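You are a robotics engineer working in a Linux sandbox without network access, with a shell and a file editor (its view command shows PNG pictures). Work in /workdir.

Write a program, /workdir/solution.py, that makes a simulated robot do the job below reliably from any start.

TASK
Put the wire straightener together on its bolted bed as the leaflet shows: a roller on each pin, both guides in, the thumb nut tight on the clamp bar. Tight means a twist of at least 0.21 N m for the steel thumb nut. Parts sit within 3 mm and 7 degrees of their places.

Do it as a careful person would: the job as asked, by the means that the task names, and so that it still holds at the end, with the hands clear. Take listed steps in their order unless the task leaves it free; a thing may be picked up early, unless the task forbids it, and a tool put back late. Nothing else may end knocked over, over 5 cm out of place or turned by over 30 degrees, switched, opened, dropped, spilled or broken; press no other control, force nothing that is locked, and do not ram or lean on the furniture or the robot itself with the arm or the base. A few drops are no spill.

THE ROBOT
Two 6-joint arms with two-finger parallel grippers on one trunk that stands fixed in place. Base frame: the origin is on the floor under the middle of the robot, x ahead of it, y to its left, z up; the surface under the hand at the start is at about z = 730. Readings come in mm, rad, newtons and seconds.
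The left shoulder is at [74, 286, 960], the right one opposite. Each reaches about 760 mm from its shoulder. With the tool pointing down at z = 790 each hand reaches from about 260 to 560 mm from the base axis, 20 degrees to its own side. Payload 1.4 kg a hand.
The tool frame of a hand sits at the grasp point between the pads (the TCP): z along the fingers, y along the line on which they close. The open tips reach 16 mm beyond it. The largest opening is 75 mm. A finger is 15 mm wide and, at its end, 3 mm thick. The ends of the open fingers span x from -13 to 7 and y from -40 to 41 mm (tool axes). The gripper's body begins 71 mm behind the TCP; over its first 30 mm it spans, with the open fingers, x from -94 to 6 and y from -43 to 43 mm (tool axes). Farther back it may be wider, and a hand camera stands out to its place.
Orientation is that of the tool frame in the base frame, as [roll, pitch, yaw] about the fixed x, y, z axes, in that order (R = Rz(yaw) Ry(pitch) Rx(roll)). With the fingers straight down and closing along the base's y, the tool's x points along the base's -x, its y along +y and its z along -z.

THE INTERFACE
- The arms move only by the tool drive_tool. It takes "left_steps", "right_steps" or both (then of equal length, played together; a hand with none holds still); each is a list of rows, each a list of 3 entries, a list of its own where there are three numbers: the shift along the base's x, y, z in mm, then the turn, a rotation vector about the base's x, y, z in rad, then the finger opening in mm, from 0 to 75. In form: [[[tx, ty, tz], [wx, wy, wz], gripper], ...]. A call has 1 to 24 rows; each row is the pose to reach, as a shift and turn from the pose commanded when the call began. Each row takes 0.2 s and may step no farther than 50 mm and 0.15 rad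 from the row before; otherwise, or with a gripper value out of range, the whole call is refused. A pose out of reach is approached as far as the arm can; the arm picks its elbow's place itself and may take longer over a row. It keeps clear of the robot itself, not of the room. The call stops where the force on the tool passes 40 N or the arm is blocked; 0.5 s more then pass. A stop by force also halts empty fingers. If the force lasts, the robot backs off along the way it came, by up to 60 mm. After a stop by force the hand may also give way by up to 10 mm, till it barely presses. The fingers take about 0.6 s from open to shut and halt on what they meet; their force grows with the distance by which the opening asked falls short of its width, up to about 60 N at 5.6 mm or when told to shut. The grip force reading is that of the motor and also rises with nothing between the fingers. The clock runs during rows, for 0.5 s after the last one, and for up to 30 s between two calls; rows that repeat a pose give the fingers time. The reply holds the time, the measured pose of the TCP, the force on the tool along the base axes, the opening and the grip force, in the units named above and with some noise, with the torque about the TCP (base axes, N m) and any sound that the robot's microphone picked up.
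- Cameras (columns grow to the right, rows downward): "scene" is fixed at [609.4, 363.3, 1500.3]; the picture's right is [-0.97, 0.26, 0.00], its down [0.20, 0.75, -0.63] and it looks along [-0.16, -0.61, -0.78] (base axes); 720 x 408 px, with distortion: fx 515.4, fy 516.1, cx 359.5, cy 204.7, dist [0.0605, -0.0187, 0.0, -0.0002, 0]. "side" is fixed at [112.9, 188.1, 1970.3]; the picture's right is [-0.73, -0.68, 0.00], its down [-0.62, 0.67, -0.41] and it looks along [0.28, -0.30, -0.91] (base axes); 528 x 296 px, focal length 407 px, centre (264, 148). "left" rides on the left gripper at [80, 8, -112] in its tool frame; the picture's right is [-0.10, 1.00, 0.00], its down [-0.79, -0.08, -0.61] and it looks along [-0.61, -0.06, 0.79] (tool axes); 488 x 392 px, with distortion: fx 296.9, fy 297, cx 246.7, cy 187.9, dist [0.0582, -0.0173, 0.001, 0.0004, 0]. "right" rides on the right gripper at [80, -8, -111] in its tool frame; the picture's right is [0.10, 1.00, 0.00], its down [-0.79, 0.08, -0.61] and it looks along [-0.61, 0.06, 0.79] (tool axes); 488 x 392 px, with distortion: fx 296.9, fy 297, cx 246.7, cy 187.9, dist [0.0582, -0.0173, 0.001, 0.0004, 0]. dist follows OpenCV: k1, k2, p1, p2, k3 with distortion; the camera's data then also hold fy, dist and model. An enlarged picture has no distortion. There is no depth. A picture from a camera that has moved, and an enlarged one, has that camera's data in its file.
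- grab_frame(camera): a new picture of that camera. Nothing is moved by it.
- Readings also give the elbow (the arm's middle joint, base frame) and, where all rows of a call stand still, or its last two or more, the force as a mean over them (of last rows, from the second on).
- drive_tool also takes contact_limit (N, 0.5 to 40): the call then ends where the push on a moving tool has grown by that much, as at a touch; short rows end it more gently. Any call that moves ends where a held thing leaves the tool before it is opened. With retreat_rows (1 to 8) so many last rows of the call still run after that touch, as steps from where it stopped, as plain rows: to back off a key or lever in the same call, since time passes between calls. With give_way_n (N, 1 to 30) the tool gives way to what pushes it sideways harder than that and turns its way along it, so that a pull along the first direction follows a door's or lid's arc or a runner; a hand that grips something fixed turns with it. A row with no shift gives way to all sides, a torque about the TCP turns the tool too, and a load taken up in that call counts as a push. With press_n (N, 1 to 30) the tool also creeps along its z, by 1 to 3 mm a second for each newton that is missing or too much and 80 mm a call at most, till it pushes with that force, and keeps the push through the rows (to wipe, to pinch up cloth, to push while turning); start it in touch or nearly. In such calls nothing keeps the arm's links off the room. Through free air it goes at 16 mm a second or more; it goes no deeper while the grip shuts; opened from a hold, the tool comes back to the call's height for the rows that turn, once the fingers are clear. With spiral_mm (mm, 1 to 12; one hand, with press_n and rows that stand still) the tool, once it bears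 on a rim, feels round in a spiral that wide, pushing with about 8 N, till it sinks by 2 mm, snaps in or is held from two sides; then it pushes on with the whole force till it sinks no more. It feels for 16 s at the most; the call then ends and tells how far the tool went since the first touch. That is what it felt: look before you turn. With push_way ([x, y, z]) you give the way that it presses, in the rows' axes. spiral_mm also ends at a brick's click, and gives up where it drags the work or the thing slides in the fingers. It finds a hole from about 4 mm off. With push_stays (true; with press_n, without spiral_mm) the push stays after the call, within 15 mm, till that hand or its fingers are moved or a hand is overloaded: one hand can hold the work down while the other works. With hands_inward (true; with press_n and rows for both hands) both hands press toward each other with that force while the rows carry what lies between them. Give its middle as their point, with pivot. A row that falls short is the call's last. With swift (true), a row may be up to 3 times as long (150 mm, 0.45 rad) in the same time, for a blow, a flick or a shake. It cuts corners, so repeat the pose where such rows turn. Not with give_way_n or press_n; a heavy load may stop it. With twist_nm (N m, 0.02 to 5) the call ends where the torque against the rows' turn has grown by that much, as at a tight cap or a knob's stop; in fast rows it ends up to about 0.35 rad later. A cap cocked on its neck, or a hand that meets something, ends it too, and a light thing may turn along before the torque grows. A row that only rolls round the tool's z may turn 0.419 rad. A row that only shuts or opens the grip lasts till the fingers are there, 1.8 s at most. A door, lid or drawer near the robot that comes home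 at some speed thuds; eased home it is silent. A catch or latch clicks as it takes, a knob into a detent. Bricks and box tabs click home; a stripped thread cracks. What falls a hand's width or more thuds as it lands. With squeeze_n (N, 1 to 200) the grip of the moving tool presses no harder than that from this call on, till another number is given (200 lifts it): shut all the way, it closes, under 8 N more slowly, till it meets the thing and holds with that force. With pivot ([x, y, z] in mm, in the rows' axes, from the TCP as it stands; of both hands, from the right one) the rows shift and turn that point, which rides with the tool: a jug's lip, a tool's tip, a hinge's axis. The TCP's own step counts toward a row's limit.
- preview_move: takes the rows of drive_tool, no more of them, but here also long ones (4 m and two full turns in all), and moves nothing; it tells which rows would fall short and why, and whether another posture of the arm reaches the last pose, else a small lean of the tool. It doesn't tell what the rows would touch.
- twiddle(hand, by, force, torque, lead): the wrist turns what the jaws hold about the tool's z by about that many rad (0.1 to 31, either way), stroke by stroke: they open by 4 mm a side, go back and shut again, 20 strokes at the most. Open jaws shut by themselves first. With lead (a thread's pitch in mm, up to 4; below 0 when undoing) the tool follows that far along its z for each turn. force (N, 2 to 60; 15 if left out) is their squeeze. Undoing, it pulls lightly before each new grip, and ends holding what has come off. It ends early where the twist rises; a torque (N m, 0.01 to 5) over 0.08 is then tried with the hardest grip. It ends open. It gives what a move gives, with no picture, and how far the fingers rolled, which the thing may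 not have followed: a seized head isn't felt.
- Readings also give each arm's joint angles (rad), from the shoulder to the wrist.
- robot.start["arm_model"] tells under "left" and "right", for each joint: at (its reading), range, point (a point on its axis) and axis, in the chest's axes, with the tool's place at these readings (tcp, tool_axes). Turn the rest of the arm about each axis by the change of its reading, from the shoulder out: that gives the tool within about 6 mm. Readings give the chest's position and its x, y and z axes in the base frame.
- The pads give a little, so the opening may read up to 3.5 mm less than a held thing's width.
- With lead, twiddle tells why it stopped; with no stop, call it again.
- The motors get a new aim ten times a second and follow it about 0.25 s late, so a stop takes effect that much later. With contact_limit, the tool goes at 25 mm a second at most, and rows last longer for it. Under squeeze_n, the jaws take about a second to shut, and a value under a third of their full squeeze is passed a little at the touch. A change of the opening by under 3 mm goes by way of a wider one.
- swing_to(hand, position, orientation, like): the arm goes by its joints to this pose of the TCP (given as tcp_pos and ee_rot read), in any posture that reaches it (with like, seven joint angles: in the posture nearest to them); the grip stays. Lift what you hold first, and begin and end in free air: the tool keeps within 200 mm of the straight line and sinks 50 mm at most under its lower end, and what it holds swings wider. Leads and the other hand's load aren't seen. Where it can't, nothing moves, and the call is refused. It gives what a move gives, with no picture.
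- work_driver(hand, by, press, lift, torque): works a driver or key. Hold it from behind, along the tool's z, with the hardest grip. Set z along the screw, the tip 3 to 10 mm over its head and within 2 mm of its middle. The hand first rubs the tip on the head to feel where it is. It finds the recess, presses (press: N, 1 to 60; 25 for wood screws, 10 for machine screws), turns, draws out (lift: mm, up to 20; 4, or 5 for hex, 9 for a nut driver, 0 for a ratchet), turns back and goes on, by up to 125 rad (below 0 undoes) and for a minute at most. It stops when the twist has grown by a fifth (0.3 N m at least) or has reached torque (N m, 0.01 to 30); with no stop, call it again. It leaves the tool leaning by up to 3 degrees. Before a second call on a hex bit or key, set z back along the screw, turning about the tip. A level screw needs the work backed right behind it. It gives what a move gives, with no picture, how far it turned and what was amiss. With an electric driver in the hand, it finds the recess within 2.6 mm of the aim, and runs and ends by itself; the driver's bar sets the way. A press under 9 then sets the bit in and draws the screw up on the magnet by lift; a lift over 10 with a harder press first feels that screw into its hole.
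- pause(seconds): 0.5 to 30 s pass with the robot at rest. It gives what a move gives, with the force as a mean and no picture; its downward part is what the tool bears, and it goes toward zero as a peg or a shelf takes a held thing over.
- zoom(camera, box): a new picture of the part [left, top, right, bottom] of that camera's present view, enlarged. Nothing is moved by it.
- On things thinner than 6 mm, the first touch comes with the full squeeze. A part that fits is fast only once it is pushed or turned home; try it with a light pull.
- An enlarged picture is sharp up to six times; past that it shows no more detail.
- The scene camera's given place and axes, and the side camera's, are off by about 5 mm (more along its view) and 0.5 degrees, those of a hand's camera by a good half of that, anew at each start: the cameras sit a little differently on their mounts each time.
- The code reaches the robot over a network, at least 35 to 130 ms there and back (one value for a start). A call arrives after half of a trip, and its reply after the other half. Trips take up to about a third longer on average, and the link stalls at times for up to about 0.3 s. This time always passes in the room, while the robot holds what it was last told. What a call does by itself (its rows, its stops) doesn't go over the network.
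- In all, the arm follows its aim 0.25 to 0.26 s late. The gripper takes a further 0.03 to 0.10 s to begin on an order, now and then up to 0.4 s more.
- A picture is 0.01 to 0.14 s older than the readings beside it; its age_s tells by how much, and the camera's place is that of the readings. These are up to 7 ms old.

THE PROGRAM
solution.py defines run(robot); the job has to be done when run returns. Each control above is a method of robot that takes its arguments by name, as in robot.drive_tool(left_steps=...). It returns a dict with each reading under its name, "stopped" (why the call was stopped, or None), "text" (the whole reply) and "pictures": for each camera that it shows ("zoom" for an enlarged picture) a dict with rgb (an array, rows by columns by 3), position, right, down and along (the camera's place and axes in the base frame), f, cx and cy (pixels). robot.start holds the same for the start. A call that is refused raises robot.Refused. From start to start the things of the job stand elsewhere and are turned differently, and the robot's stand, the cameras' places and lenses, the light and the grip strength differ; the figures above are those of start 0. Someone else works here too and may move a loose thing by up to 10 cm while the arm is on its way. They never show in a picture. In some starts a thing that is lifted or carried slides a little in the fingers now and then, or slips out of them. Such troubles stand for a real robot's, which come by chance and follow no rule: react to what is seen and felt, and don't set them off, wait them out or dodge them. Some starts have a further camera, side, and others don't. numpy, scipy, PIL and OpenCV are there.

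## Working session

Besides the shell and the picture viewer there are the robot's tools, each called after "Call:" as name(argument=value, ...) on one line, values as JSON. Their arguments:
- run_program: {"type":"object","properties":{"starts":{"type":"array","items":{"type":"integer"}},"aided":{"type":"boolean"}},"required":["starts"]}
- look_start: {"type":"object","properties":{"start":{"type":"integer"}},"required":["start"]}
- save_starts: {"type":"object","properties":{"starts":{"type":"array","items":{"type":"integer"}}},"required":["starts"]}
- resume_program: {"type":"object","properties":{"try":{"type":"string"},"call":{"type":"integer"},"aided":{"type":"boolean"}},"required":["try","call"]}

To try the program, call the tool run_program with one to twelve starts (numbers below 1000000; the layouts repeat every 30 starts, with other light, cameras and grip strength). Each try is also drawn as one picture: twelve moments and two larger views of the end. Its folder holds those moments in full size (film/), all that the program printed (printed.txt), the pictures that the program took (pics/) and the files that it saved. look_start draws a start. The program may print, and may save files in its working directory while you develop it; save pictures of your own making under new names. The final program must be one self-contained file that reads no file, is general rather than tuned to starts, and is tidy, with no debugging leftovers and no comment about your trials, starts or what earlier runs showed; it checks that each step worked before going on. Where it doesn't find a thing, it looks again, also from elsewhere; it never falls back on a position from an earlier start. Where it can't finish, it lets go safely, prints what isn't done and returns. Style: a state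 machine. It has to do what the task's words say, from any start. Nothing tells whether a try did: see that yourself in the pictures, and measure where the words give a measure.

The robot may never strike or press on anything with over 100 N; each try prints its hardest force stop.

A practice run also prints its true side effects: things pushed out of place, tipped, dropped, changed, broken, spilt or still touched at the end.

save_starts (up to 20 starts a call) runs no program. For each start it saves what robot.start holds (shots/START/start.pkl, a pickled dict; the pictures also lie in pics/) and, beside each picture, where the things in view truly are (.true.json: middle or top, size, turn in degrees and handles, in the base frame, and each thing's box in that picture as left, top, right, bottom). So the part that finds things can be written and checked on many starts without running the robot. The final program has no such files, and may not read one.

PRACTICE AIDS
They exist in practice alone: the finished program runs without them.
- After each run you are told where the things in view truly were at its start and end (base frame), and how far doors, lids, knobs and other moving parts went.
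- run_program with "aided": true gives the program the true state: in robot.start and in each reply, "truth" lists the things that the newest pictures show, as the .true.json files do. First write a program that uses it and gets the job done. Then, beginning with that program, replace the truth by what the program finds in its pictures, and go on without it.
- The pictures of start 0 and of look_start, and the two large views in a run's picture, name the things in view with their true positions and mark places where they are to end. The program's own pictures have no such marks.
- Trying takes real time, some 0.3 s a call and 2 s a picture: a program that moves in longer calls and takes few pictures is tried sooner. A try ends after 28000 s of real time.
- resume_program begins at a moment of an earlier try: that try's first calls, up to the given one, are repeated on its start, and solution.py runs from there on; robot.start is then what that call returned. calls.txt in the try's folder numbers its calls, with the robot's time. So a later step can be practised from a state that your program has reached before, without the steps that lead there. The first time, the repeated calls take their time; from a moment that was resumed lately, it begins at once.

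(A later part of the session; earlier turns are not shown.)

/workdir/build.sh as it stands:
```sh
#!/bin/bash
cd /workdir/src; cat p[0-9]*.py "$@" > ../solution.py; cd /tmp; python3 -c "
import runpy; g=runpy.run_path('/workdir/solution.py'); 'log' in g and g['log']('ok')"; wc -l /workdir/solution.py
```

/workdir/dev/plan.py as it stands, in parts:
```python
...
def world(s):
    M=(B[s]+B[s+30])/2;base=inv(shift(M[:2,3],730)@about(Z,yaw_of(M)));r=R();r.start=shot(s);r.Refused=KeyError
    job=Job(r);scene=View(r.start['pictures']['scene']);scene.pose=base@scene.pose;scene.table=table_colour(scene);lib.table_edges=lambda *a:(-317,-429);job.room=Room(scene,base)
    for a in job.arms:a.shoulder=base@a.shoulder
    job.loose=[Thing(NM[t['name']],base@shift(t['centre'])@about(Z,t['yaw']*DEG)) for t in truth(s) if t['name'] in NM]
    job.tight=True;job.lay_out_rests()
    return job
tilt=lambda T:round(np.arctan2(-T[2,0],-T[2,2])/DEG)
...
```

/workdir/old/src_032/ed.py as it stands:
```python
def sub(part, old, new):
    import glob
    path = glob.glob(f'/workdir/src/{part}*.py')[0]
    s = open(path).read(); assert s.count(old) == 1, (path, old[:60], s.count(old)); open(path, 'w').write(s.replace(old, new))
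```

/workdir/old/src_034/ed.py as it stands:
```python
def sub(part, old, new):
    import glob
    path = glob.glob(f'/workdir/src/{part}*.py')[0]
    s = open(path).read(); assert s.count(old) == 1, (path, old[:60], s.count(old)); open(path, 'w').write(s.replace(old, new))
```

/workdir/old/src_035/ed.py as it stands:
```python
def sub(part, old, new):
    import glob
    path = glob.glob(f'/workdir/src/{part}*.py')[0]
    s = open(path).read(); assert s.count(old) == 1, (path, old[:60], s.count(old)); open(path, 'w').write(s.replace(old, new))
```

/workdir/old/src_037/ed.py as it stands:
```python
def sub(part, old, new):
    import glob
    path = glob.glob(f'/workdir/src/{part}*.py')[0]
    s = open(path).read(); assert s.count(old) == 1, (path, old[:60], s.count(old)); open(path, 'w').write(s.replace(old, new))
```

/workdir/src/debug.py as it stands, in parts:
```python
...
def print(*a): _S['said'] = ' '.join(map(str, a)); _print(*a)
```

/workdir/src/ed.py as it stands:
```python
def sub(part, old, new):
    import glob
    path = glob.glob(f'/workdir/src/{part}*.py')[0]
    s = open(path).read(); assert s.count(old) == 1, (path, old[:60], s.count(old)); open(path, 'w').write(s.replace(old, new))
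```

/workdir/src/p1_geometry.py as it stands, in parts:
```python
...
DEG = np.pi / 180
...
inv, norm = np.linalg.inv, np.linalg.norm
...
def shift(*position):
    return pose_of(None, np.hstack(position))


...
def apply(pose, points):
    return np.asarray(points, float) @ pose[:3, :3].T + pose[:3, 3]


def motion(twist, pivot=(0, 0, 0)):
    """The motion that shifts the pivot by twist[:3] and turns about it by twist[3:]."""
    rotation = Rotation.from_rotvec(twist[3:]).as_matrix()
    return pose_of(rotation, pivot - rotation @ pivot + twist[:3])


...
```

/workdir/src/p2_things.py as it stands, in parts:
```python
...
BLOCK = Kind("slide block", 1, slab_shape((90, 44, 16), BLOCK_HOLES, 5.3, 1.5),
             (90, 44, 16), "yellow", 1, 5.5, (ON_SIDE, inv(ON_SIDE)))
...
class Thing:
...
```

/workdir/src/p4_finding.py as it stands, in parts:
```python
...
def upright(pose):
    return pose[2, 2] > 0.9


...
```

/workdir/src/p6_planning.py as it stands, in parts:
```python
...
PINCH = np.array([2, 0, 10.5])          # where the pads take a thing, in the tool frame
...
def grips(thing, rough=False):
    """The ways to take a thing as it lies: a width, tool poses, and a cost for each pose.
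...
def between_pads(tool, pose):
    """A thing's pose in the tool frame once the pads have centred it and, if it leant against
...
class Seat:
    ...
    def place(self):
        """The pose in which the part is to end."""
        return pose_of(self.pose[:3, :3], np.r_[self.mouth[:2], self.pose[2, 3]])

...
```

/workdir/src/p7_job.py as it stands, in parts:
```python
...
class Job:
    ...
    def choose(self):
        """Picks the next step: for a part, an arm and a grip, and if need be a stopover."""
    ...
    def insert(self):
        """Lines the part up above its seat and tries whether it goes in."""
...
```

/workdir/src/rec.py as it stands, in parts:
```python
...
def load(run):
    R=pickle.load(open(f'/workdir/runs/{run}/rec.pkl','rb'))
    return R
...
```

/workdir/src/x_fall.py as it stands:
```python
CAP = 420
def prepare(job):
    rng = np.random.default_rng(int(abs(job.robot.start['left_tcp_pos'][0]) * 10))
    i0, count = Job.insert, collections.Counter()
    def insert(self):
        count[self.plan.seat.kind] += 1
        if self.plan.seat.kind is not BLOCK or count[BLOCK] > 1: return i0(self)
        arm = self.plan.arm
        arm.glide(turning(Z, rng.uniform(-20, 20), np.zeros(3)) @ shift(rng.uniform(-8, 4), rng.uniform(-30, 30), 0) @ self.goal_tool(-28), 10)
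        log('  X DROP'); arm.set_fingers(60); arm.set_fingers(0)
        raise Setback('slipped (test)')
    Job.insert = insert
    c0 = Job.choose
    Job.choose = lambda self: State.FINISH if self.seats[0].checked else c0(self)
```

Call:
run_program(starts=[19,16,13], aided=true)

```text
start 19: the program ran to its end; ended at 425 s after 190 calls; force stops 0; side effects: none; picture: runs/044_start19/film.png
truly, at the start (base frame, mm): slide block middle [294.0, 131.0, 738.0], turned 104.0 degrees; axle pin middle [288.0, -179.0, 763.0], turned -97.0 degrees; grooved roller middle [311.0, -358.0, 737.0], turned -59.0 degrees; axle pin middle [326.0, -184.0, 763.0], turned -97.0 degrees; grooved roller middle [585.0, -166.0, 737.0], turned -39.0 degrees; axle pin middle [364.0, -189.0, 763.0], turned -97.0 degrees; grooved roller middle [467.0, -320.0, 737.0], turned 75.0 degrees; axle pin middle [401.0, -194.0, 763.0], turned -97.0 degrees; grooved roller middle [219.0, -337.0, 737.0], turned 23.0 degrees; axle pin middle [439.0, -199.0, 763.0], turned -97.0 degrees; grooved roller middle [558.0, -316.0, 737.0], turned 116.0 degrees; wire guide middle [315.0, -127.0, 748.0], turned 126.0 degrees; wire guide middle [423.0, 121.0, 748.0], turned -55.0 degrees; clamp bar middle [299.0, 9.0, 736.0], turned -50.0 degrees; steel thumb nut middle [187.0, -264.0, 737.0], turned 109.0 degrees; pin rack middle [364.0, -189.0, 743.0], turned -97.0 degrees
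truly, at the end (base frame, mm): slide block middle [473.0, -21.0, 748.0], turned -90.0 degrees; axle pin middle [288.0, -179.0, 763.0], turned -97.0 degrees; grooved roller middle [311.0, -358.0, 737.0], turned -59.0 degrees; axle pin middle [326.0, -184.0, 763.0], turned -97.0 degrees; grooved roller middle [585.0, -166.0, 737.0], turned -39.0 degrees; axle pin middle [364.0, -189.0, 763.0], turned -97.0 degrees; grooved roller middle [467.0, -320.0, 737.0], turned 75.0 degrees; axle pin middle [401.0, -194.0, 763.0], turned -97.0 degrees; grooved roller middle [219.0, -337.0, 737.0], turned 23.0 degrees; axle pin middle [439.0, -199.0, 763.0], turned -97.0 degrees; grooved roller middle [558.0, -316.0, 737.0], turned 116.0 degrees; wire guide middle [315.0, -127.0, 748.0], turned 126.0 degrees; wire guide middle [423.0, 121.0, 748.0], turned -55.0 degrees; clamp bar middle [299.0, 9.0, 736.0], turned -50.0 degrees; steel thumb nut middle [187.0, -264.0, 737.0], turned 109.0 degrees; brown reel box inner wall middle [218.0, 530.0, 731.0], turned to -0.0 degrees (shut 90.0, open 0.0)
truly, parts that move: brown reel box inner wall turns from 90 (shut) to 0 (open) degrees: -0 at the start, -0 to -0 on the way, -0 at the end
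Setback in INSERT: slipped (test)
Setback in GRASP: the fingers missed the slide block
Setback in GRASP: the fingers missed the slide block
Setback in GRASP: the fingers missed the slide block
Not done: a clamp bar is not in its place.
Not done: a thumb nut is not in its place.
Not done: a pin is not in its place.
Not done: a pin is not in its place.
Not done: a pin is not in its place.
Not done: a pin is not in its place.
Not done: a pin is not in its place.
Not done: a roller is not in its place.
Not done: a roller is not in its place.
Not done: a roller is not in its place.
Not done: a roller is not in its place.
Not done: a roller is not in its place.
Not done: a guide is not in its place.
Not done: a guide is not in its place.
Not done: the thumb nut is not tight.

start 16: the program ran to its end; ended at 429 s after 180 calls; force stops 0; side effects: none; picture: runs/044_start16/film.png
truly, at the start (base frame, mm): slide block middle [531.0, 120.0, 738.0], turned 123.0 degrees; axle pin middle [413.0, -253.0, 763.0], turned -93.0 degrees; grooved roller middle [287.0, -56.0, 737.0], turned 137.0 degrees; axle pin middle [451.0, -255.0, 763.0], turned -93.0 degrees; grooved roller middle [537.0, -333.0, 737.0], turned 74.0 degrees; axle pin middle [489.0, -257.0, 763.0], turned -93.0 degrees; grooved roller middle [453.0, -10.0, 737.0], turned 142.0 degrees; axle pin middle [527.0, -258.0, 763.0], turned -93.0 degrees; grooved roller middle [637.0, -373.0, 737.0], turned 16.0 degrees; axle pin middle [565.0, -260.0, 763.0], turned -93.0 degrees; grooved roller middle [537.0, -424.0, 737.0], turned 72.0 degrees; wire guide middle [333.0, -366.0, 748.0], turned -144.0 degrees; wire guide middle [689.0, 33.0, 748.0], turned 35.0 degrees; clamp bar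 middle [436.0, -333.0, 736.0], turned -27.0 degrees; steel thumb nut middle [451.0, -127.0, 737.0], turned -137.0 degrees; pin rack middle [489.0, -257.0, 743.0], turned -93.0 degrees
truly, at the end (base frame, mm): slide block middle [573.0, -69.0, 759.0], turned -90.0 degrees; axle pin middle [413.0, -253.0, 763.0], turned -93.0 degrees; grooved roller middle [287.0, -56.0, 737.0], turned 137.0 degrees; axle pin middle [451.0, -255.0, 763.0], turned -93.0 degrees; grooved roller middle [537.0, -333.0, 737.0], turned 74.0 degrees; axle pin middle [489.0, -257.0, 763.0], turned -93.0 degrees; grooved roller middle [453.0, -10.0, 737.0], turned 142.0 degrees; axle pin middle [527.0, -258.0, 763.0], turned -93.0 degrees; grooved roller middle [637.0, -373.0, 737.0], turned 16.0 degrees; axle pin middle [565.0, -260.0, 763.0], turned -93.0 degrees; grooved roller middle [537.0, -424.0, 737.0], turned 72.0 degrees; wire guide middle [333.0, -366.0, 748.0], turned -144.0 degrees; wire guide middle [689.0, 33.0, 748.0], turned 35.0 degrees; clamp bar middle [436.0, -333.0, 736.0], turned -27.0 degrees; steel thumb nut middle [451.0, -127.0, 737.0], turned -137.0 degrees; copper reel middle [440.0, 245.0, 740.0], turned -90.0 degrees
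truly, parts that move: brown reel box inner wall turns from 90 (shut) to 0 (open) degrees: -0 at the start, -0 to -0 on the way, -0 at the end; brown reel box right front ear turns from 90 (shut) to 0 (open) degrees: -0 at the start, -0 to -0 on the way, -0 at the end; brown reel box right lid wing turns from 90 (shut) to 0 (open) degrees: 0 at the start, 0 to 0 on the way, 0 at the end
Setback in INSERT: slipped (test)
Setback in GRASP: the fingers missed the slide block
Setback in GRASP: the fingers missed the slide block
Setback in GRASP: the fingers missed the slide block
Setback in GRASP: the fingers missed the slide block
time cap
Not done: a slide block is not in its place.
Not done: a clamp bar is not in its place.
Not done: a thumb nut is not in its place.
Not done: a pin is not in its place.
Not done: a pin is not in its place.
Not done: a pin is not in its place.
Not done: a pin is not in its place.
Not done: a pin is not in its place.
Not done: a roller is not in its place.
Not done: a roller is not in its place.
Not done: a roller is not in its place.
Not done: a roller is not in its place.
Not done: a roller is not in its place.
Not done: a guide is not in its place.
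Not done: a guide is not in its place.
Not done: the thumb nut is not tight.

start 13: the program ran to its end; ended at 335 s after 176 calls; force stops 0; side effects: none; picture: runs/044_start13/film.png
truly, at the start (base frame, mm): slide block middle [506.0, 179.0, 738.0], turned -128.0 degrees; axle pin middle [439.0, -187.0, 763.0], turned -93.0 degrees; grooved roller middle [393.0, -119.0, 737.0], turned -134.0 degrees; axle pin middle [477.0, -188.0, 763.0], turned -93.0 degrees; grooved roller middle [397.0, -290.0, 737.0], turned -140.0 degrees; axle pin middle [515.0, -190.0, 763.0], turned -93.0 degrees; grooved roller middle [302.0, -46.0, 737.0], turned 173.0 degrees; axle pin middle [553.0, -192.0, 763.0], turned -93.0 degrees; grooved roller middle [415.0, -355.0, 737.0], turned 135.0 degrees; axle pin middle [591.0, -193.0, 763.0], turned -93.0 degrees; grooved roller middle [467.0, -61.0, 737.0], turned 97.0 degrees; wire guide middle [535.0, -250.0, 748.0], turned -29.0 degrees; wire guide middle [667.0, -180.0, 748.0], turned -2.0 degrees; clamp bar middle [370.0, 26.0, 736.0], turned -5.0 degrees; steel thumb nut middle [467.0, 69.0, 737.0], turned -109.0 degrees; pin rack middle [515.0, -190.0, 743.0], turned -93.0 degrees
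truly, at the end (base frame, mm): slide block middle [573.0, -21.0, 748.0], turned -90.0 degrees; axle pin middle [439.0, -187.0, 763.0], turned -93.0 degrees; grooved roller middle [393.0, -119.0, 737.0], turned -134.0 degrees; axle pin middle [477.0, -188.0, 763.0], turned -93.0 degrees; grooved roller middle [397.0, -290.0, 737.0], turned -140.0 degrees; axle pin middle [515.0, -190.0, 763.0], turned -93.0 degrees; grooved roller middle [302.0, -46.0, 737.0], turned 173.0 degrees; axle pin middle [553.0, -192.0, 763.0], turned -93.0 degrees; grooved roller middle [415.0, -355.0, 737.0], turned 135.0 degrees; axle pin middle [591.0, -193.0, 763.0], turned -93.0 degrees; grooved roller middle [467.0, -61.0, 737.0], turned 97.0 degrees; wire guide middle [535.0, -250.0, 748.0], turned -29.0 degrees; wire guide middle [667.0, -180.0, 748.0], turned -2.0 degrees; clamp bar middle [370.0, 26.0, 736.0], turned -5.0 degrees; steel thumb nut middle [467.0, 69.0, 737.0], turned -109.0 degrees; brown reel box inner wall middle [318.0, 530.0, 731.0], turned to -0.0 degrees (shut 90.0, open 0.0)
truly, parts that move: brown reel box inner wall turns from 90 (shut) to 0 (open) degrees: -0 at the start, -0 to -0 on the way, -0 at the end; brown reel box right front ear turns from 90 (shut) to 0 (open) degrees: -0 at the start, -0 to -0 on the way, -0 at the end
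Setback in GRASP: the slide block is not where it was
Setback in INSERT: slipped (test)
Not done: a clamp bar is not in its place.
Not done: a thumb nut is not in its place.
Not done: a pin is not in its place.
Not done: a pin is not in its place.
Not done: a pin is not in its place.
Not done: a pin is not in its place.
Not done: a pin is not in its place.
Not done: a roller is not in its place.
Not done: a roller is not in its place.
Not done: a roller is not in its place.
Not done: a roller is not in its place.
Not done: a roller is not in its place.
Not done: a guide is not in its place.
Not done: a guide is not in its place.
Not done: the thumb nut is not tight.
```

```bash
cd /workdir; for s in 19 16 13; do echo == $s; awk '/X DROP/{f=1} f' runs/044_start$s/log.txt | grep -E "SETBACK|STOPPED|PLAN|CONFIRMED|fingers 0|locate|HOLD|SHOVE|SEAT" | cut -c1-175 | head -34; done
```

```text
== 19
  50  100.5   fingers 0 -> 0.2 46.4 N, hand moved [0.5 -0.2 0.3 | -0.1 -0.3 -0.1]
  50  100.5   SETBACK Setback in INSERT: slipped (test) truth [-6.9 26.3 30. ] yaw -76 tilt 17
  67  139.7   CONFIRMED blo~ -7,18,32 0.73;truth [-6.9 26.3 30. ] yaw -76 tilt 17
  67  139.7   PLAN slide block right cost 1.5 width 49 pick (-7.1 16.9 61.6 yaw -75 lean 15.0) place (-5.8 1.5 54.0 yaw -86 lean 19.8) seat
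  69  154.2   locate slide block pic 70 score 0.73 [1.0 1.3 0.8 | 0.2 -0.4 -0.0] (-6.3 18.9 33.0 yaw -76 lean 17.4)
  71  155.9   locate slide block pic 72 score 0.72 [-0.4 0.5 -0.2 | -0.2 0.1 0.0] (-6.6 19.4 32.8 yaw -76 lean 17.4)
  74  160.1   fingers 0 -> 0.0 46.1 N, hand moved [-2.8 2.3 -1.1 | 0.8 0.9 -0.6]
  74  160.1   SETBACK Setback in GRASP: the fingers missed the slide block truth [ 3.1 27.2 23. ] yaw -90 tilt 6
  92  207.5   CONFIRMED blo 4,18,24 0.66;truth [ 3.1 27.2 23. ] yaw -90 tilt 6
  92  207.5   PLAN slide block left cost 3.2 width 44 pick (3.6 27.9 49.6 yaw 90 lean 20.0) place (2.5 12.4 49.9 yaw 90 lean 26.3) seat
  96  233.0   locate slide block pic 97 score 0.71 [-0.9 -0.3 -0.0 | 0.7 -0.7 -0.5] (2.8 17.9 24.5 yaw -90 lean 6.9)
  98  234.8   locate slide block pic 99 score 0.70 [-0.3 -0.2 -0.3 | 0.0 -0.2 0.2] (2.5 17.7 24.2 yaw -90 lean 7.0)
 102  240.3   fingers 0 -> 0.0 41.3 N, hand moved [-2.0 -1.7 0.4 | -0.7 0.5 0.5]
 102  240.3   SETBACK Setback in GRASP: the fingers missed the slide block truth [ 3.1 27.2 23. ] yaw -91 tilt 6
 119  283.7   CONFIRMED blo 3,19,25 0.68;truth [ 3.1 27.2 23. ] yaw -91 tilt 6
 119  283.7   PLAN slide block right cost 4.1 width 44 pick (3.5 17.9 49.6 yaw -90 lean 15.0) place (2.4 2.0 51.0 yaw -90 lean 8.7) seat
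 121  297.3   locate slide block pic 122 score 0.75 [0.9 1.2 1.5 | 0.3 -0.3 0.0] (4.4 19.9 26.1 yaw -90 lean 6.7)
 123  299.2   locate slide block pic 124 score 0.71 [-0.4 0.1 -0.8 | -0.3 -0.1 -0.0] (4.0 20.0 25.3 yaw -91 lean 6.4)
 127  304.6   fingers 0 -> 0.0 45.5 N, hand moved [-0.1 -0.5 -0.1 | -0.4 0.3 -0.0]
 127  304.6   SETBACK Setback in GRASP: the fingers missed the slide block truth [ 3.1 27.2 23. ] yaw -91 tilt 6
 144  351.6   CONFIRMED blo 4,19,26 0.67;truth [ 3.1 27.2 23. ] yaw -91 tilt 6
 144  351.6   PLAN slide block right cost 5.7 width 44 pick (3.8 22.1 50.0 yaw -91 lean 40.0) place (2.8 5.4 49.7 yaw -90 lean 33.6) seat
 146  366.0   locate slide block pic 147 score 0.69 [0.9 -0.2 -0.4 | 0.3 -0.2 -0.1] (4.7 19.2 25.4 yaw -91 lean 6.7)
 148  368.0   locate slide block pic 149 score 0.70 [-0.7 0.8 -1.0 | -0.0 0.1 -0.1] (4.0 20.0 24.4 yaw -91 lean 6.7)
 152  373.2   fingers 0 -> 43.8 59.9 N, hand moved [0.3 0.0 0.1 | -0.0 0.0 -0.1]
 156  376.4   HOLD block pic 157 sups 0.73/63 0.73/63 0.72/62 0.72/63 change [-0.2 -0.1 -0.1 | -0.0 -0.2 0.1] now (0.7 -0.6 79.3 yaw -90 lean 0.2) truth [ 0.9  9.3 79. ] yaw -
 169  389.5   SEAT block pic 170 sup 0.70 shown 0.70 [-0.1 -0.4 4.7 | 4.9 0.9 0.5] ev 38 False truth [ 2.9 10.2 22. ] yaw -90 tilt 5
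 172  395.1   SEAT block pic 173 sup 0.76 shown 0.78 [0.5 1.0 3.9 | 5.1 0.6 0.3] ev 52 False truth [ 2.9 10.2 22. ] yaw -90 tilt 5
 175  399.6   SEAT block pic 176 sup 0.71 shown 0.73 [-0.4 0.7 4.4 | 5.0 -0.3 0.2] ev 56 False truth [ 2.9 10.2 22. ] yaw -90 tilt 5
 175  399.6 SHOVE cpu 137
 182  412.6   fingers 0 -> 0.0 45.7 N, hand moved [0.0 0.1 -0.0 | -0.0 0.0 -0.0]
 187  416.8   SEAT block pic 188 sup 0.79 shown 0.44 [0.1 -0.7 0.1 | 0.1 -0.1 -0.2] ev 39 True truth [ 2.9  8.2 18. ] yaw -90 tilt 0
== 16
  67  131.6   fingers 0 -> 0.2 43.7 N, hand moved [2.4 0.5 2.8 | 0.1 -0.5 -0.1]
  67  131.6   SETBACK Setback in INSERT: slipped (test) truth [ 3.6 15.9 30. ] yaw -87 tilt 23
  82  171.9   CONFIRMED blo~ 1,6,34 0.58;truth [ 3.6 15.9 30. ] yaw -87 tilt 23
  82  171.9   PLAN slide block left cost 26.1 width 50 pick (0.1 21.1 64.3 yaw 94 lean 50.0) place (-187.8 168.8 34.3 yaw 153 lean 59.4) STOPOVER
  86  198.1   locate slide block pic 87 score 0.65 [-1.6 -0.2 -4.2 | -0.5 0.0 -0.5] (-0.3 6.2 30.0 yaw 92 lean 22.5)
  88  199.9   locate slide block pic 89 score 0.59 [-0.3 -0.7 -0.3 | 0.1 0.1 0.2] (-0.5 5.5 29.6 yaw 92 lean 22.7)
  92  205.3   fingers 0 -> 0.1 41.8 N, hand moved [0.4 -2.6 8.0 | -0.8 -0.0 -0.4]
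  92  205.3   SETBACK Setback in GRASP: the fingers missed the slide block truth [ 5.6 13.9 30. ] yaw -91 tilt 20
 107  241.8   CONFIRMED blo~ 2,3,33 0.58;truth [ 5.6 13.9 30. ] yaw -91 tilt 20
 107  241.8   PLAN slide block right cost 28.6 width 49 pick (2.5 -4.3 60.2 yaw -90 lean 56.0) place (-175.4 159.4 34.6 yaw -156 lean 53.6) STOPOVER
 109  257.1   locate slide block pic 110 score 0.44 [8.8 1.3 4.0 | 2.0 -0.3 0.2] (11.3 4.5 36.6 yaw 89 lean 20.7)
 109  257.1   PLAN slide block right cost 35.6 width 58 pick (10.2 -8.6 63.7 yaw -104 lean 40.0) place (-182.2 158.8 38.3 yaw -163 lean 42.6) STOPOVER
 111  260.2   locate slide block pic 112 score 0.63 [-4.3 0.8 3.2 | -2.0 -0.9 -0.4] (7.0 5.3 35.7 yaw 89 lean 19.2)
 113  261.8   locate slide block pic 114 score 0.64 [0.1 -0.7 -1.3 | -0.2 0.1 -0.0] (7.1 4.6 34.4 yaw 89 lean 19.3)
 117  267.1   fingers 0 -> 0.0 43.6 N, hand moved [-0.8 1.3 -1.0 | 0.3 0.3 -0.1]
 117  267.1   SETBACK Setback in GRASP: the fingers missed the slide block truth [ 5.6 13.9 30. ] yaw -90 tilt 17
 132  307.2   CONFIRMED blo~ 4,4,34 0.69;truth [ 5.6 13.9 30. ] yaw -90 tilt 17
 132  307.2   PLAN slide block left cost 12.9 width 48 pick (3.6 19.8 59.4 yaw 91 lean 56.0) place (-4.4 17.0 49.6 yaw 65 lean 61.0) seat
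 136  333.4   locate slide block pic 137 score 0.67 [-1.7 0.4 -4.4 | -0.6 -0.1 -0.5] (2.1 4.6 29.3 yaw -91 lean 16.6)
 138  335.4   locate slide block pic 139 score 0.73 [0.5 -1.2 0.1 | 0.1 -0.1 0.3] (2.6 3.5 29.4 yaw -91 lean 16.5)
 144  343.0   fingers 0 -> 0.0 43.3 N, hand moved [-1.1 -0.5 3.7 | -0.3 0.2 -0.1]
 144  343.0   SETBACK Setback in GRASP: the fingers missed the slide block truth [ 5.6 10.9 29. ] yaw -88 tilt 13
 160  382.4   CONFIRMED blo~ 2,0,32 0.58;truth [ 5.6 10.9 29. ] yaw -88 tilt 13
 160  382.4   PLAN slide block left cost 33.3 width 47 pick (2.1 15.5 55.6 yaw 91 lean 53.0) place (-34.0 171.0 30.5 yaw 178 lean 55.7) STOPOVER
 164  409.6   locate slide block pic 165 score 0.49 [-0.2 -0.6 -2.9 | -1.0 0.0 -0.3] (2.2 -0.3 29.2 yaw 91 lean 12.5)
 166  411.6   locate slide block pic 167 score 0.60 [0.4 0.2 0.0 | 0.6 0.0 0.1] (2.6 -0.1 29.2 yaw 91 lean 12.6)
 169  416.2   fingers 0 -> 0.2 40.7 N, hand moved [0.3 -1.2 1.5 | -0.5 0.3 0.4]
 169  416.2   SETBACK Setback in GRASP: the fingers missed the slide block truth [ 5.6 10.9 29. ] yaw -89 tilt 12
== 13
  67  128.8   fingers 0 -> 0.0 37.8 N, hand moved [3.4 -1.6 5.3 | -0.5 -0.8 0.0]
  67  128.8   SETBACK Setback in INSERT: slipped (test) truth [-52.3  13.8  34. ] yaw -118 tilt 0
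  81  180.2   CONFIRMED blo -53,14,35 0.68;truth [-52.3  13.8  34. ] yaw -118 tilt 0
  85  196.3   CONFIRMED rol -104,-42,8 0.70;truth [-103.3  -42.2    7. ] yaw 97 tilt 0
  85  196.3   PLAN slide block right cost 11.1 width 44 pick (-54.3 11.5 55.3 yaw -118 lean 25.0) place (-229.3 177.4 28.0 yaw -75 lean 25.1) STOPOVER
  87  202.3   locate slide block pic 88 score 0.67 [-0.7 2.5 0.4 | -0.0 0.1 -0.1] (-53.8 16.4 35.7 yaw -118 lean 0.2)
  89  203.9   locate slide block pic 90 score 0.67 [1.0 0.4 0.1 | 0.0 0.0 -0.2] (-52.8 16.7 35.8 yaw -118 lean 0.2)
  93  209.1   fingers 0 -> 43.9 54.1 N, hand moved [-0.1 0.0 0.1 | 0.0 0.0 0.0]
  96  213.6   HOLD block pic 97 sups 0.65/48 0.65/48 0.48/32 0.35/-3 change [0.0 0.1 0.8 | -0.6 0.0 0.3] now (-232.7 177.7 75.4 yaw -75 lean 1.3) truth [-230.2  176.9   71. ] 
 101  222.0   PLAN slide block left cost 8.4 width 44 pick (-231.7 186.5 26.1 yaw 105 lean 50.0) place (2.8 6.8 44.1 yaw 90 lean 50.0) seat
 106  237.8   locate slide block pic 107 score 0.72 [1.4 -1.5 -0.7 | 0.0 0.1 -1.5] (-228.6 178.5 7.3 yaw -76 lean 0.1)
 108  240.5   locate slide block pic 109 score 0.72 [0.3 -1.5 -1.1 | -0.2 0.1 0.0] (-228.3 177.0 6.2 yaw -76 lean 0.2)
 113  247.5   fingers 0 -> 44.1 53.7 N, hand moved [0.5 -0.0 0.1 | 0.0 -0.1 -0.1]
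 117  252.9   HOLD block pic 118 sups 0.71/43 0.35/-6 0.68/3 0.33/-3 change [-1.5 -0.0 0.1 | 0.1 0.1 -0.2] now (-5.4 7.9 65.9 yaw -90 lean 2.1) truth [-5.3  6.7 66. ] yaw -90 
 127  266.7   HOLD block pic 128 sups 0.68/39 0.77/25 0.35/-1 0.35/-0 change [-0.0 -0.1 -0.1 | -0.0 1.4 -0.1] now (-0.3 3.4 38.2 yaw -90 lean 2.3) truth [-1.3  2.7 36. ] yaw -
 137  279.7   HOLD block pic 138 sups 0.73/44 0.71/15 0.71/15 0.73/13 change [0.2 0.1 -0.3 | 0.2 0.0 -0.0] now (1.8 -0.6 49.8 yaw -91 lean 0.5) truth [ 1.7 -1.3 51. ] yaw -90 
 152  295.0   SEAT block pic 153 sup 0.66 shown 0.70 [0.3 4.0 4.4 | 5.1 0.1 0.1] ev 25 False truth [ 2.7  0.7 22. ] yaw -90 tilt 5
 155  298.5   SEAT block pic 156 sup 0.67 shown 0.81 [0.6 2.0 3.8 | 5.0 -0.5 -0.0] ev 57 False truth [ 2.7  0.7 22. ] yaw -90 tilt 5
 158  303.0   SEAT block pic 159 sup 0.67 shown 0.79 [0.2 2.5 4.1 | 5.4 -0.3 0.2] ev 51 False truth [ 2.7  0.7 22. ] yaw -90 tilt 5
 158  303.0 SHOVE cpu 71
 167  319.3   fingers 0 -> 0.1 40.7 N, hand moved [0.0 -0.0 0.1 | -0.0 -0.0 0.0]
 172  323.4   SEAT block pic 173 sup 0.68 shown 0.68 [-0.2 -0.1 0.3 | 0.1 -0.3 -0.1] ev 52 True truth [ 2.7 -2.3 18. ] yaw -90 tilt 0
```

```bash
cd /workdir/src; python3 - <<'EOF'
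from ed import sub
sub('p7', '''        self.taken_with, self.hold = arm.tool, between_pads(arm.tool, thing.pose)
''', '''        self.taken_with, self.hold = arm.tool, inv(arm.tool) @ thing.pose
        self.hold = shift(0, -self.hold[1, 3], 0) @ self.hold
''')
sub('p6', '''def between_pads(tool, pose):
    """A thing's pose in the tool frame once the pads have centred it and, if it leant against
    one of them, straightened it."""
    hold = inv(tool) @ pose
    up = hold[:3, abs(pose[2, :3]).argmax()]
    lean = up[1] if abs(up[1]) > 0.07 else 0
    return motion(np.r_[-hold[1, 3] * Y, np.cross(Y, up) * lean], hold[:3, 3]) @ hold


''', '')
sub('p6', '''    Rough ways meet a thing askew, which does for taking it to a better place."""
    kind, pose, corners = thing.kind, thing.pose, thing.corners
''', '''    Rough ways meet a thing askew, which does for taking it to a better place. Where a standing
    thing leans, the hand leans with it."""
    kind, pose, corners = thing.kind, thing.pose, thing.corners
    if upright(pose) and pose[2, 2] < np.cos(3.5 * DEG):
        for width, tools, costs in grips(Thing(kind, shift(thing.at)), rough):
            yield width, pose @ shift(-thing.at) @ tools, costs
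        return
''')
EOF
cat > /tmp/t19b.py <<'EOF'
import sys;sys.path.insert(0,'/workdir/dev')
from plan import *
for s in (19,16):
    R_=pickle.load(open(f'/workdir/runs/044_start{s}/rec.pkl','rb'))
    by={}
    for r in R_:
        if r['shape']=='BLOCK' and 'other' in r and r['support']>by.get(r['pic'],(0,))[0]: by[r['pic']]=(r['support'],r['pose'])
    for pic,(sc,pose) in by.items():
        job=world(s); b=next(t for t in job.loose if t.kind is BLOCK);b.pose=pose
        t0=time.time()
        try:
            job.choose();p=job.plan;T=p.thing.pose@p.grip
            print(s,pic,pose[:3,3],f'lean {np.degrees(np.arccos(pose[2,2])):.0f}',p.thing.kind.name,p.arm.side,f'{p.cost:.1f}',p.seat in job.seats,'tilt',tilt(T),'roll',round(np.degrees(np.arcsin(T[2,1]))),'pinch',apply(p.grip,PINCH),f'{time.time()-t0:.1f}s')
        except Setback as e: print(s,pic,pose[:3,3],e,time.time()-t0)
EOF
python3 /tmp/t19b.py
```

```text
19 68 [-7.28 17.64 32.27] lean 18 slide block left 4.9 True tilt 30 roll -17 pinch [0.   0.   9.82] 0.0s
19 93 [ 3.67 18.18 24.47] lean 6 slide block left 5.3 True tilt 19 roll -1 pinch [-8.   -0.    9.56] 0.1s
19 120 [ 3.46 18.71 24.6 ] lean 6 slide block left 5.3 True tilt 19 roll -1 pinch [-8.    0.    9.56] 0.1s
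19 145 [ 3.81 19.35 25.8 ] lean 6 slide block left 4.9 True tilt 19 roll 0 pinch [-8.    0.    9.56] 0.1s
16 83 [ 1.28  6.36 34.12] lean 23 slide block right 47.6 False tilt 44 roll 22 pinch [-16.    -0.     9.79] 0.7s
16 108 [ 2.46  3.24 32.54] lean 20 slide block right 38.6 False tilt 52 roll 20 pinch [-16.    -0.     9.72] 0.7s
16 133 [ 3.8   4.26 33.69] lean 17 slide block right 33.6 False tilt 52 roll 17 pinch [16.   -0.    9.72] 0.9s
16 161 [ 2.4   0.3  32.06] lean 13 slide block right 31.9 False tilt 48 roll 12 pinch [-8.    0.    9.79] 0.9s
```

```bash
cd /workdir; ./build.sh debug.py x_fall.py
```

```text
2822 /workdir/solution.py
```

Call:
run_program(starts=[19,16,4], aided=true)

```text
start 19: the program ran to its end; ended at 265 s after 124 calls; force stops 0; side effects: none; picture: runs/045_start19/film.png
truly, at the start (base frame, mm): slide block middle [294.0, 131.0, 738.0], turned 104.0 degrees; axle pin middle [288.0, -179.0, 763.0], turned -97.0 degrees; grooved roller middle [311.0, -358.0, 737.0], turned -59.0 degrees; axle pin middle [326.0, -184.0, 763.0], turned -97.0 degrees; grooved roller middle [585.0, -166.0, 737.0], turned -39.0 degrees; axle pin middle [364.0, -189.0, 763.0], turned -97.0 degrees; grooved roller middle [467.0, -320.0, 737.0], turned 75.0 degrees; axle pin middle [401.0, -194.0, 763.0], turned -97.0 degrees; grooved roller middle [219.0, -337.0, 737.0], turned 23.0 degrees; axle pin middle [439.0, -199.0, 763.0], turned -97.0 degrees; grooved roller middle [558.0, -316.0, 737.0], turned 116.0 degrees; wire guide middle [315.0, -127.0, 748.0], turned 126.0 degrees; wire guide middle [423.0, 121.0, 748.0], turned -55.0 degrees; clamp bar middle [299.0, 9.0, 736.0], turned -50.0 degrees; steel thumb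 nut middle [187.0, -264.0, 737.0], turned 109.0 degrees; pin rack middle [364.0, -189.0, 743.0], turned -97.0 degrees
truly, at the end (base frame, mm): slide block middle [473.0, -20.0, 748.0], turned -90.0 degrees; axle pin middle [288.0, -179.0, 763.0], turned -97.0 degrees; grooved roller middle [311.0, -358.0, 737.0], turned -59.0 degrees; axle pin middle [326.0, -184.0, 763.0], turned -97.0 degrees; grooved roller middle [585.0, -166.0, 737.0], turned -39.0 degrees; axle pin middle [364.0, -189.0, 763.0], turned -97.0 degrees; grooved roller middle [467.0, -320.0, 737.0], turned 75.0 degrees; axle pin middle [401.0, -194.0, 763.0], turned -97.0 degrees; grooved roller middle [219.0, -337.0, 737.0], turned 23.0 degrees; axle pin middle [439.0, -199.0, 763.0], turned -97.0 degrees; grooved roller middle [558.0, -316.0, 737.0], turned 116.0 degrees; wire guide middle [315.0, -127.0, 748.0], turned 126.0 degrees; wire guide middle [423.0, 121.0, 748.0], turned -55.0 degrees; clamp bar middle [299.0, 9.0, 736.0], turned -50.0 degrees; steel thumb nut middle [187.0, -264.0, 737.0], turned 109.0 degrees; brown reel box inner wall middle [218.0, 530.0, 731.0], turned to -0.0 degrees (shut 90.0, open 0.0)
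truly, parts that move: brown reel box inner wall turns from 90 (shut) to 0 (open) degrees: -0 at the start, -0 to -0 on the way, -0 at the end
Setback in INSERT: slipped (test)
Not done: a clamp bar is not in its place.
Not done: a thumb nut is not in its place.
Not done: a pin is not in its place.
Not done: a pin is not in its place.
Not done: a pin is not in its place.
Not done: a pin is not in its place.
Not done: a pin is not in its place.
Not done: a roller is not in its place.
Not done: a roller is not in its place.
Not done: a roller is not in its place.
Not done: a roller is not in its place.
Not done: a roller is not in its place.
Not done: a guide is not in its place.
Not done: a guide is not in its place.
Not done: the thumb nut is not tight.

start 16: the program ran to its end; ended at 446 s after 205 calls; force stops 0; side effects: none; picture: runs/045_start16/film.png
truly, at the start (base frame, mm): slide block middle [531.0, 120.0, 738.0], turned 123.0 degrees; axle pin middle [413.0, -253.0, 763.0], turned -93.0 degrees; grooved roller middle [287.0, -56.0, 737.0], turned 137.0 degrees; axle pin middle [451.0, -255.0, 763.0], turned -93.0 degrees; grooved roller middle [537.0, -333.0, 737.0], turned 74.0 degrees; axle pin middle [489.0, -257.0, 763.0], turned -93.0 degrees; grooved roller middle [453.0, -10.0, 737.0], turned 142.0 degrees; axle pin middle [527.0, -258.0, 763.0], turned -93.0 degrees; grooved roller middle [637.0, -373.0, 737.0], turned 16.0 degrees; axle pin middle [565.0, -260.0, 763.0], turned -93.0 degrees; grooved roller middle [537.0, -424.0, 737.0], turned 72.0 degrees; wire guide middle [333.0, -366.0, 748.0], turned -144.0 degrees; wire guide middle [689.0, 33.0, 748.0], turned 35.0 degrees; clamp bar middle [436.0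, -333.0, 736.0], turned -27.0 degrees; steel thumb nut middle [451.0, -127.0, 737.0], turned -137.0 degrees; pin rack middle [489.0, -257.0, 743.0], turned -93.0 degrees
truly, at the end (base frame, mm): slide block middle [577.0, -70.0, 756.0], turned -90.0 degrees; axle pin middle [413.0, -253.0, 763.0], turned -93.0 degrees; grooved roller middle [287.0, -56.0, 737.0], turned 137.0 degrees; axle pin middle [451.0, -255.0, 763.0], turned -93.0 degrees; grooved roller middle [537.0, -333.0, 737.0], turned 74.0 degrees; axle pin middle [489.0, -257.0, 763.0], turned -93.0 degrees; grooved roller middle [453.0, -10.0, 737.0], turned 142.0 degrees; axle pin middle [527.0, -258.0, 763.0], turned -93.0 degrees; grooved roller middle [637.0, -373.0, 737.0], turned 16.0 degrees; axle pin middle [565.0, -260.0, 763.0], turned -93.0 degrees; grooved roller middle [537.0, -424.0, 737.0], turned 72.0 degrees; wire guide middle [333.0, -366.0, 748.0], turned -144.0 degrees; wire guide middle [689.0, 33.0, 748.0], turned 35.0 degrees; clamp bar middle [436.0, -333.0, 736.0], turned -27.0 degrees; steel thumb nut middle [451.0, -127.0, 737.0], turned -137.0 degrees; brown reel box inner wall middle [318.0, 480.0, 731.0], turned to -0.0 degrees (shut 90.0, open 0.0)
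truly, parts that move: brown reel box inner wall turns from 90 (shut) to 0 (open) degrees: -0 at the start, -0 to -0 on the way, -0 at the end; brown reel box right front ear turns from 90 (shut) to 0 (open) degrees: -0 at the start, -0 to -0 on the way, -0 at the end; brown reel box back wall turns from 90 (shut) to 0 (open) degrees: -0 at the start, -0 to -0 on the way, -0 at the end
Setback in GRASP: the slide block is not where it was
Setback in INSERT: slipped (test)
Setback in GRASP: the hand does not get down to the slide block
Setback in GRASP: stopped in row 4 (left hand): the held thing left the tool; the commanded pose is now the measured one
time cap
Not done: a slide block is not in its place.
Not done: a clamp bar is not in its place.
Not done: a thumb nut is not in its place.
Not done: a pin is not in its place.
Not done: a pin is not in its place.
Not done: a pin is not in its place.
Not done: a pin is not in its place.
Not done: a pin is not in its place.
Not done: a roller is not in its place.
Not done: a roller is not in its place.
Not done: a roller is not in its place.
Not done: a roller is not in its place.
Not done: a roller is not in its place.
Not done: a guide is not in its place.
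Not done: a guide is not in its place.
Not done: the thumb nut is not tight.

start 4: the program ran to its end; ended at 248 s after 128 calls; force stops 0; side effects: none; picture: runs/045_start4/film.png
truly, at the start (base frame, mm): slide block middle [407.0, 108.0, 738.0], turned 15.0 degrees; axle pin middle [403.0, -234.0, 763.0], turned -90.0 degrees; grooved roller middle [342.0, -182.0, 737.0], turned 84.0 degrees; axle pin middle [441.0, -234.0, 763.0], turned -90.0 degrees; grooved roller middle [361.0, -322.0, 737.0], turned -6.0 degrees; axle pin middle [479.0, -234.0, 763.0], turned -90.0 degrees; grooved roller middle [320.0, -460.0, 737.0], turned 103.0 degrees; axle pin middle [517.0, -234.0, 763.0], turned -90.0 degrees; grooved roller middle [505.0, -435.0, 737.0], turned 124.0 degrees; axle pin middle [555.0, -235.0, 763.0], turned -90.0 degrees; grooved roller middle [542.0, -324.0, 737.0], turned -121.0 degrees; wire guide middle [531.0, 133.0, 748.0], turned -103.0 degrees; wire guide middle [368.0, -380.0, 748.0], turned 149.0 degrees; clamp bar middle [344.0, -33.0, 736.0], turned -95.0 degrees; steel thumb nut middle [621.0, -323.0, 737.0], turned 172.0 degrees; pin rack middle [479.0, -234.0, 743.0], turned -90.0 degrees
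truly, at the end (base frame, mm): slide block middle [523.0, -71.0, 748.0], turned 90.0 degrees; axle pin middle [403.0, -234.0, 763.0], turned -90.0 degrees; grooved roller middle [342.0, -182.0, 737.0], turned 84.0 degrees; axle pin middle [441.0, -234.0, 763.0], turned -90.0 degrees; grooved roller middle [361.0, -322.0, 737.0], turned -6.0 degrees; axle pin middle [479.0, -234.0, 763.0], turned -90.0 degrees; grooved roller middle [320.0, -460.0, 737.0], turned 103.0 degrees; axle pin middle [517.0, -234.0, 763.0], turned -90.0 degrees; grooved roller middle [505.0, -435.0, 737.0], turned 124.0 degrees; axle pin middle [555.0, -235.0, 763.0], turned -90.0 degrees; grooved roller middle [542.0, -324.0, 737.0], turned -121.0 degrees; wire guide middle [531.0, 133.0, 748.0], turned -103.0 degrees; wire guide middle [368.0, -380.0, 748.0], turned 149.0 degrees; clamp bar middle [344.0, -33.0, 736.0], turned -95.0 degrees; steel thumb nut middle [621.0, -323.0, 737.0], turned 172.0 degrees; brown reel box inner wall middle [268.0, 480.0, 731.0], turned to -0.0 degrees (shut 90.0, open 0.0)
truly, parts that move: brown reel box inner wall turns from 90 (shut) to 0 (open) degrees: -0 at the start, -0 to -0 on the way, -0 at the end; brown reel box wall top turns from 90 (shut) to 0 (open) degrees: -0 at the start, -0 to -0 on the way, -0 at the end
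Setback in INSERT: slipped (test)
Not done: a clamp bar is not in its place.
Not done: a thumb nut is not in its place.
Not done: a pin is not in its place.
Not done: a pin is not in its place.
Not done: a pin is not in its place.
Not done: a pin is not in its place.
Not done: a pin is not in its place.
Not done: a roller is not in its place.
Not done: a roller is not in its place.
Not done: a roller is not in its place.
Not done: a roller is not in its place.
Not done: a roller is not in its place.
Not done: a guide is not in its place.
Not done: a guide is not in its place.
Not done: the thumb nut is not tight.
```

```bash
cd /workdir; for s in 19 16 4; do echo == $s; awk '/X DROP/{f=1} f' runs/045_start$s/log.txt | grep -E "SETBACK|STOPPED|PLAN|CONFIRMED|fingers 0|HOLD|SHOVE|SEAT|END" | cut -c1-175 | head -24; done
```

```text
== 19
  51  101.2   fingers 0 -> 0.2 45.7 N, hand moved [0.7 -0.6 0.3 | -0.2 -0.3 -0.1]
  51  101.2   SETBACK Setback in INSERT: slipped (test) truth [-8.9 32.3 31. ] yaw -76 tilt 18
  68  140.9   CONFIRMED
  74  166.3   CONFIRMED blo~ -9,22,33 0.74;truth [-8.9 32.3 31. ] yaw -76 tilt 18
  74  166.3   PLAN slide block left cost 4.9 width 44 pick (-3.7 26.4 51.7 yaw 115 lean 34.8) place (2.9 4.4 45.6 yaw 90 lean 35.0) seat
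  83  208.0   fingers 0 -> 44.0 60.1 N, hand moved [0.4 -0.0 -0.2 | 0.1 0.1 0.4]
  87  212.1   HOLD block pic 88 sups 0.71/58 0.71/59 0.29/2 0.71/57 change [-1.0 0.2 1.3 | 0.0 -0.3 0.1] now (-2.1 3.4 71.4 yaw -89 lean 1.9) truth [-2.  12.3 71. ] yaw -89 ti
 102  229.0   SEAT block pic 103 sup 0.66 shown 0.71 [-0.5 1.7 4.2 | 4.9 0.6 0.4] ev 29 False truth [ 1.9 10.3 22. ] yaw -90 tilt 5
 105  232.0   SEAT block pic 106 sup 0.69 shown 0.81 [-0.6 1.0 4.3 | 5.5 -0.5 0.4] ev 64 False truth [ 1.9 10.3 22. ] yaw -90 tilt 5
 108  236.5   SEAT block pic 109 sup 0.67 shown 0.80 [-0.5 1.1 4.2 | 4.7 -0.4 -0.4] ev 49 False truth [ 1.9 10.3 22. ] yaw -90 tilt 5
 108  236.5 SHOVE cpu 72
 115  249.8   fingers 0 -> 0.2 46.3 N, hand moved [0.1 0.0 0.0 | -0.1 0.1 -0.0]
 120  253.9   SEAT block pic 121 sup 0.65 shown 0.65 [-0.3 -0.0 0.4 | 0.2 -0.3 -0.2] ev 47 True truth [ 2.9  9.2 18. ] yaw -90 tilt 0
 124  265.0 END cpu 73
== 16
  84  171.1   fingers 0 -> 0.0 44.0 N, hand moved [0.1 0.4 1.5 | 0.2 -0.3 0.1]
  84  171.1   SETBACK Setback in INSERT: slipped (test) truth [ 5.5 18.9 30. ] yaw -95 tilt 10
  99  212.1   CONFIRMED blo~ 0,8,29 0.69;truth [ 5.5 18.9 30. ] yaw -95 tilt 10
  99  212.1   PLAN slide block right cost 35.1 width 51 pick (0.0 -6.3 47.7 yaw -121 lean 47.0) place (-227.9 135.5 26.1 yaw -90 lean 50.0) STOPOVER
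 108  235.5   SETBACK Setback in GRASP: the hand does not get down to the slide block truth [ 5.5 18.9 30. ] yaw -95 tilt 10
 123  275.3   CONFIRMED blo~ 1,8,31 0.69;truth [ 5.5 18.9 30. ] yaw -95 tilt 10
 123  275.3   PLAN slide block left cost 36.4 width 51 pick (3.5 23.9 48.0 yaw 112 lean 55.1) place (-184.3 186.0 25.2 yaw 165 lean 56.0) STOPOVER
 135  311.8   fingers 0 -> 45.3 55.8 N, hand moved [-0.3 -2.0 5.2 | -0.9 -1.3 -1.6]
 136  313.1   STOPPED stopped in row 4 (left hand): the held thing left the tool; the commanded pose is now the measured one
 136  313.1   SETBACK Setback in GRASP: stopped in row 4 (left hand): the held thing left the tool; the commanded pose is now the measured one truth [ 5.5 19.9 22. ] yaw -88 t
 151  350.9   CONFIRMED blo 1,10,24 0.66;truth [ 5.5 19.9 22. ] yaw -88 tilt 6
 151  350.9   PLAN slide block left cost 15.5 width 44 pick (0.3 31.6 43.2 yaw 90 lean 50.2) place (2.8 23.6 43.2 yaw 90 lean 56.0) seat
 163  387.0   fingers 0 -> 44.2 57.1 N, hand moved [1.2 0.0 -0.0 | 0.2 -0.3 0.1]
 167  390.4   HOLD block pic 168 sups 0.62/23 0.75/20 0.65/19 0.65/19 change [-0.9 0.7 0.9 | -0.3 1.3 -0.4] now (-1.1 9.7 63.2 yaw -89 lean 4.4) truth [ 0.5 18.9 64. ] yaw -89
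 179  405.0   HOLD block pic 180 sups 0.54/20 0.55/21 0.54/20 0.78/18 change [0.1 -1.5 0.1 | 1.8 0.4 0.9] now (-1.0 -0.9 47.0 yaw -92 lean 0.3) truth [ 2.6  8.9 45. ] yaw -90 
 191  419.7   HOLD block pic 192 sups 0.58/20 0.58/21 0.56/21 0.54/21 change [-0.1 -0.4 -0.1 | 0.5 -0.1 0.3] now (-0.8 1.5 46.5 yaw -90 lean 0.5) truth [ 3.6 10.9 47. ] yaw -8
 205  445.7 END cpu 110
== 4
  49   96.7   fingers 0 -> 0.0 40.7 N, hand moved [-0.4 -0.1 -0.0 | -0.0 0.1 -0.1]
  49   96.7   SETBACK Setback in INSERT: slipped (test) truth [ -1.1 -22.1  30. ] yaw -91 tilt 12
  64  134.8   CONFIRMED blo~ -0,-17,30 0.57;truth [ -1.1 -22.1  30. ] yaw -91 tilt 12
  64  134.8   PLAN slide block right cost 9.1 width 44 pick (3.3 -28.5 49.2 yaw -97 lean 31.3) place (-161.9 141.9 27.8 yaw -45 lean 30.0) STOPOVER
  72  158.4   fingers 0 -> 44.3 52.9 N, hand moved [-0.8 -0.0 0.1 | 0.0 0.1 -0.0]
  75  163.3   HOLD block pic 76 sups 0.61/45 0.23/-8 0.61/45 0.30/-8 change [0.5 0.1 0.1 | 0.3 -0.1 -0.1] now (-171.2 147.0 74.8 yaw 135 lean 0.5) truth [-170.6  139.4   70. ]
  80  171.9   PLAN slide block right cost 4.0 width 44 pick (-170.6 150.6 27.7 yaw 135 lean 15.0) place (2.8 -0.8 45.7 yaw -90 lean 15.0) seat
  88  187.6   fingers 0 -> 43.7 53.6 N, hand moved [0.0 0.5 -0.5 | 0.2 -0.0 0.0]
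  93  197.1   HOLD block pic 94 sups 0.59/46 0.59/46 0.39/6 0.59/43 change [0.4 -0.1 0.7 | 0.4 0.9 -0.1] now (2.2 -1.6 75.1 yaw -90 lean 0.9) truth [ 0.9 -7.1 75. ] yaw 90 til
 106  210.4   SEAT block pic 107 sup 0.56 shown 0.90 [-0.2 -0.1 5.1 | 5.6 0.9 0.3] ev 44 False truth [ 2.  -4.1 22. ] yaw 90 tilt 5
 109  216.3   SEAT block pic 110 sup 0.58 shown 0.79 [-0.0 1.9 4.0 | 5.3 -0.8 0.4] ev 42 False truth [ 2.  -4.1 22. ] yaw 90 tilt 5
 112  220.8   SEAT block pic 113 sup 0.57 shown 0.73 [-0.5 1.7 4.5 | 5.0 -0.8 -0.0] ev 44 False truth [ 2.  -4.1 22. ] yaw 90 tilt 5
 112  220.8 SHOVE cpu 45
 120  235.7   fingers 0 -> 0.0 40.7 N, hand moved [0.0 0.1 -0.0 | -0.0 -0.0 0.0]
 125  239.9   SEAT block pic 126 sup 0.60 shown 0.55 [0.7 -0.2 -0.6 | 0.0 -1.1 0.1] ev 37 True truth [ 1.9 -7.1 18. ] yaw 90 tilt 0
 128  248.2 END cpu 46
```

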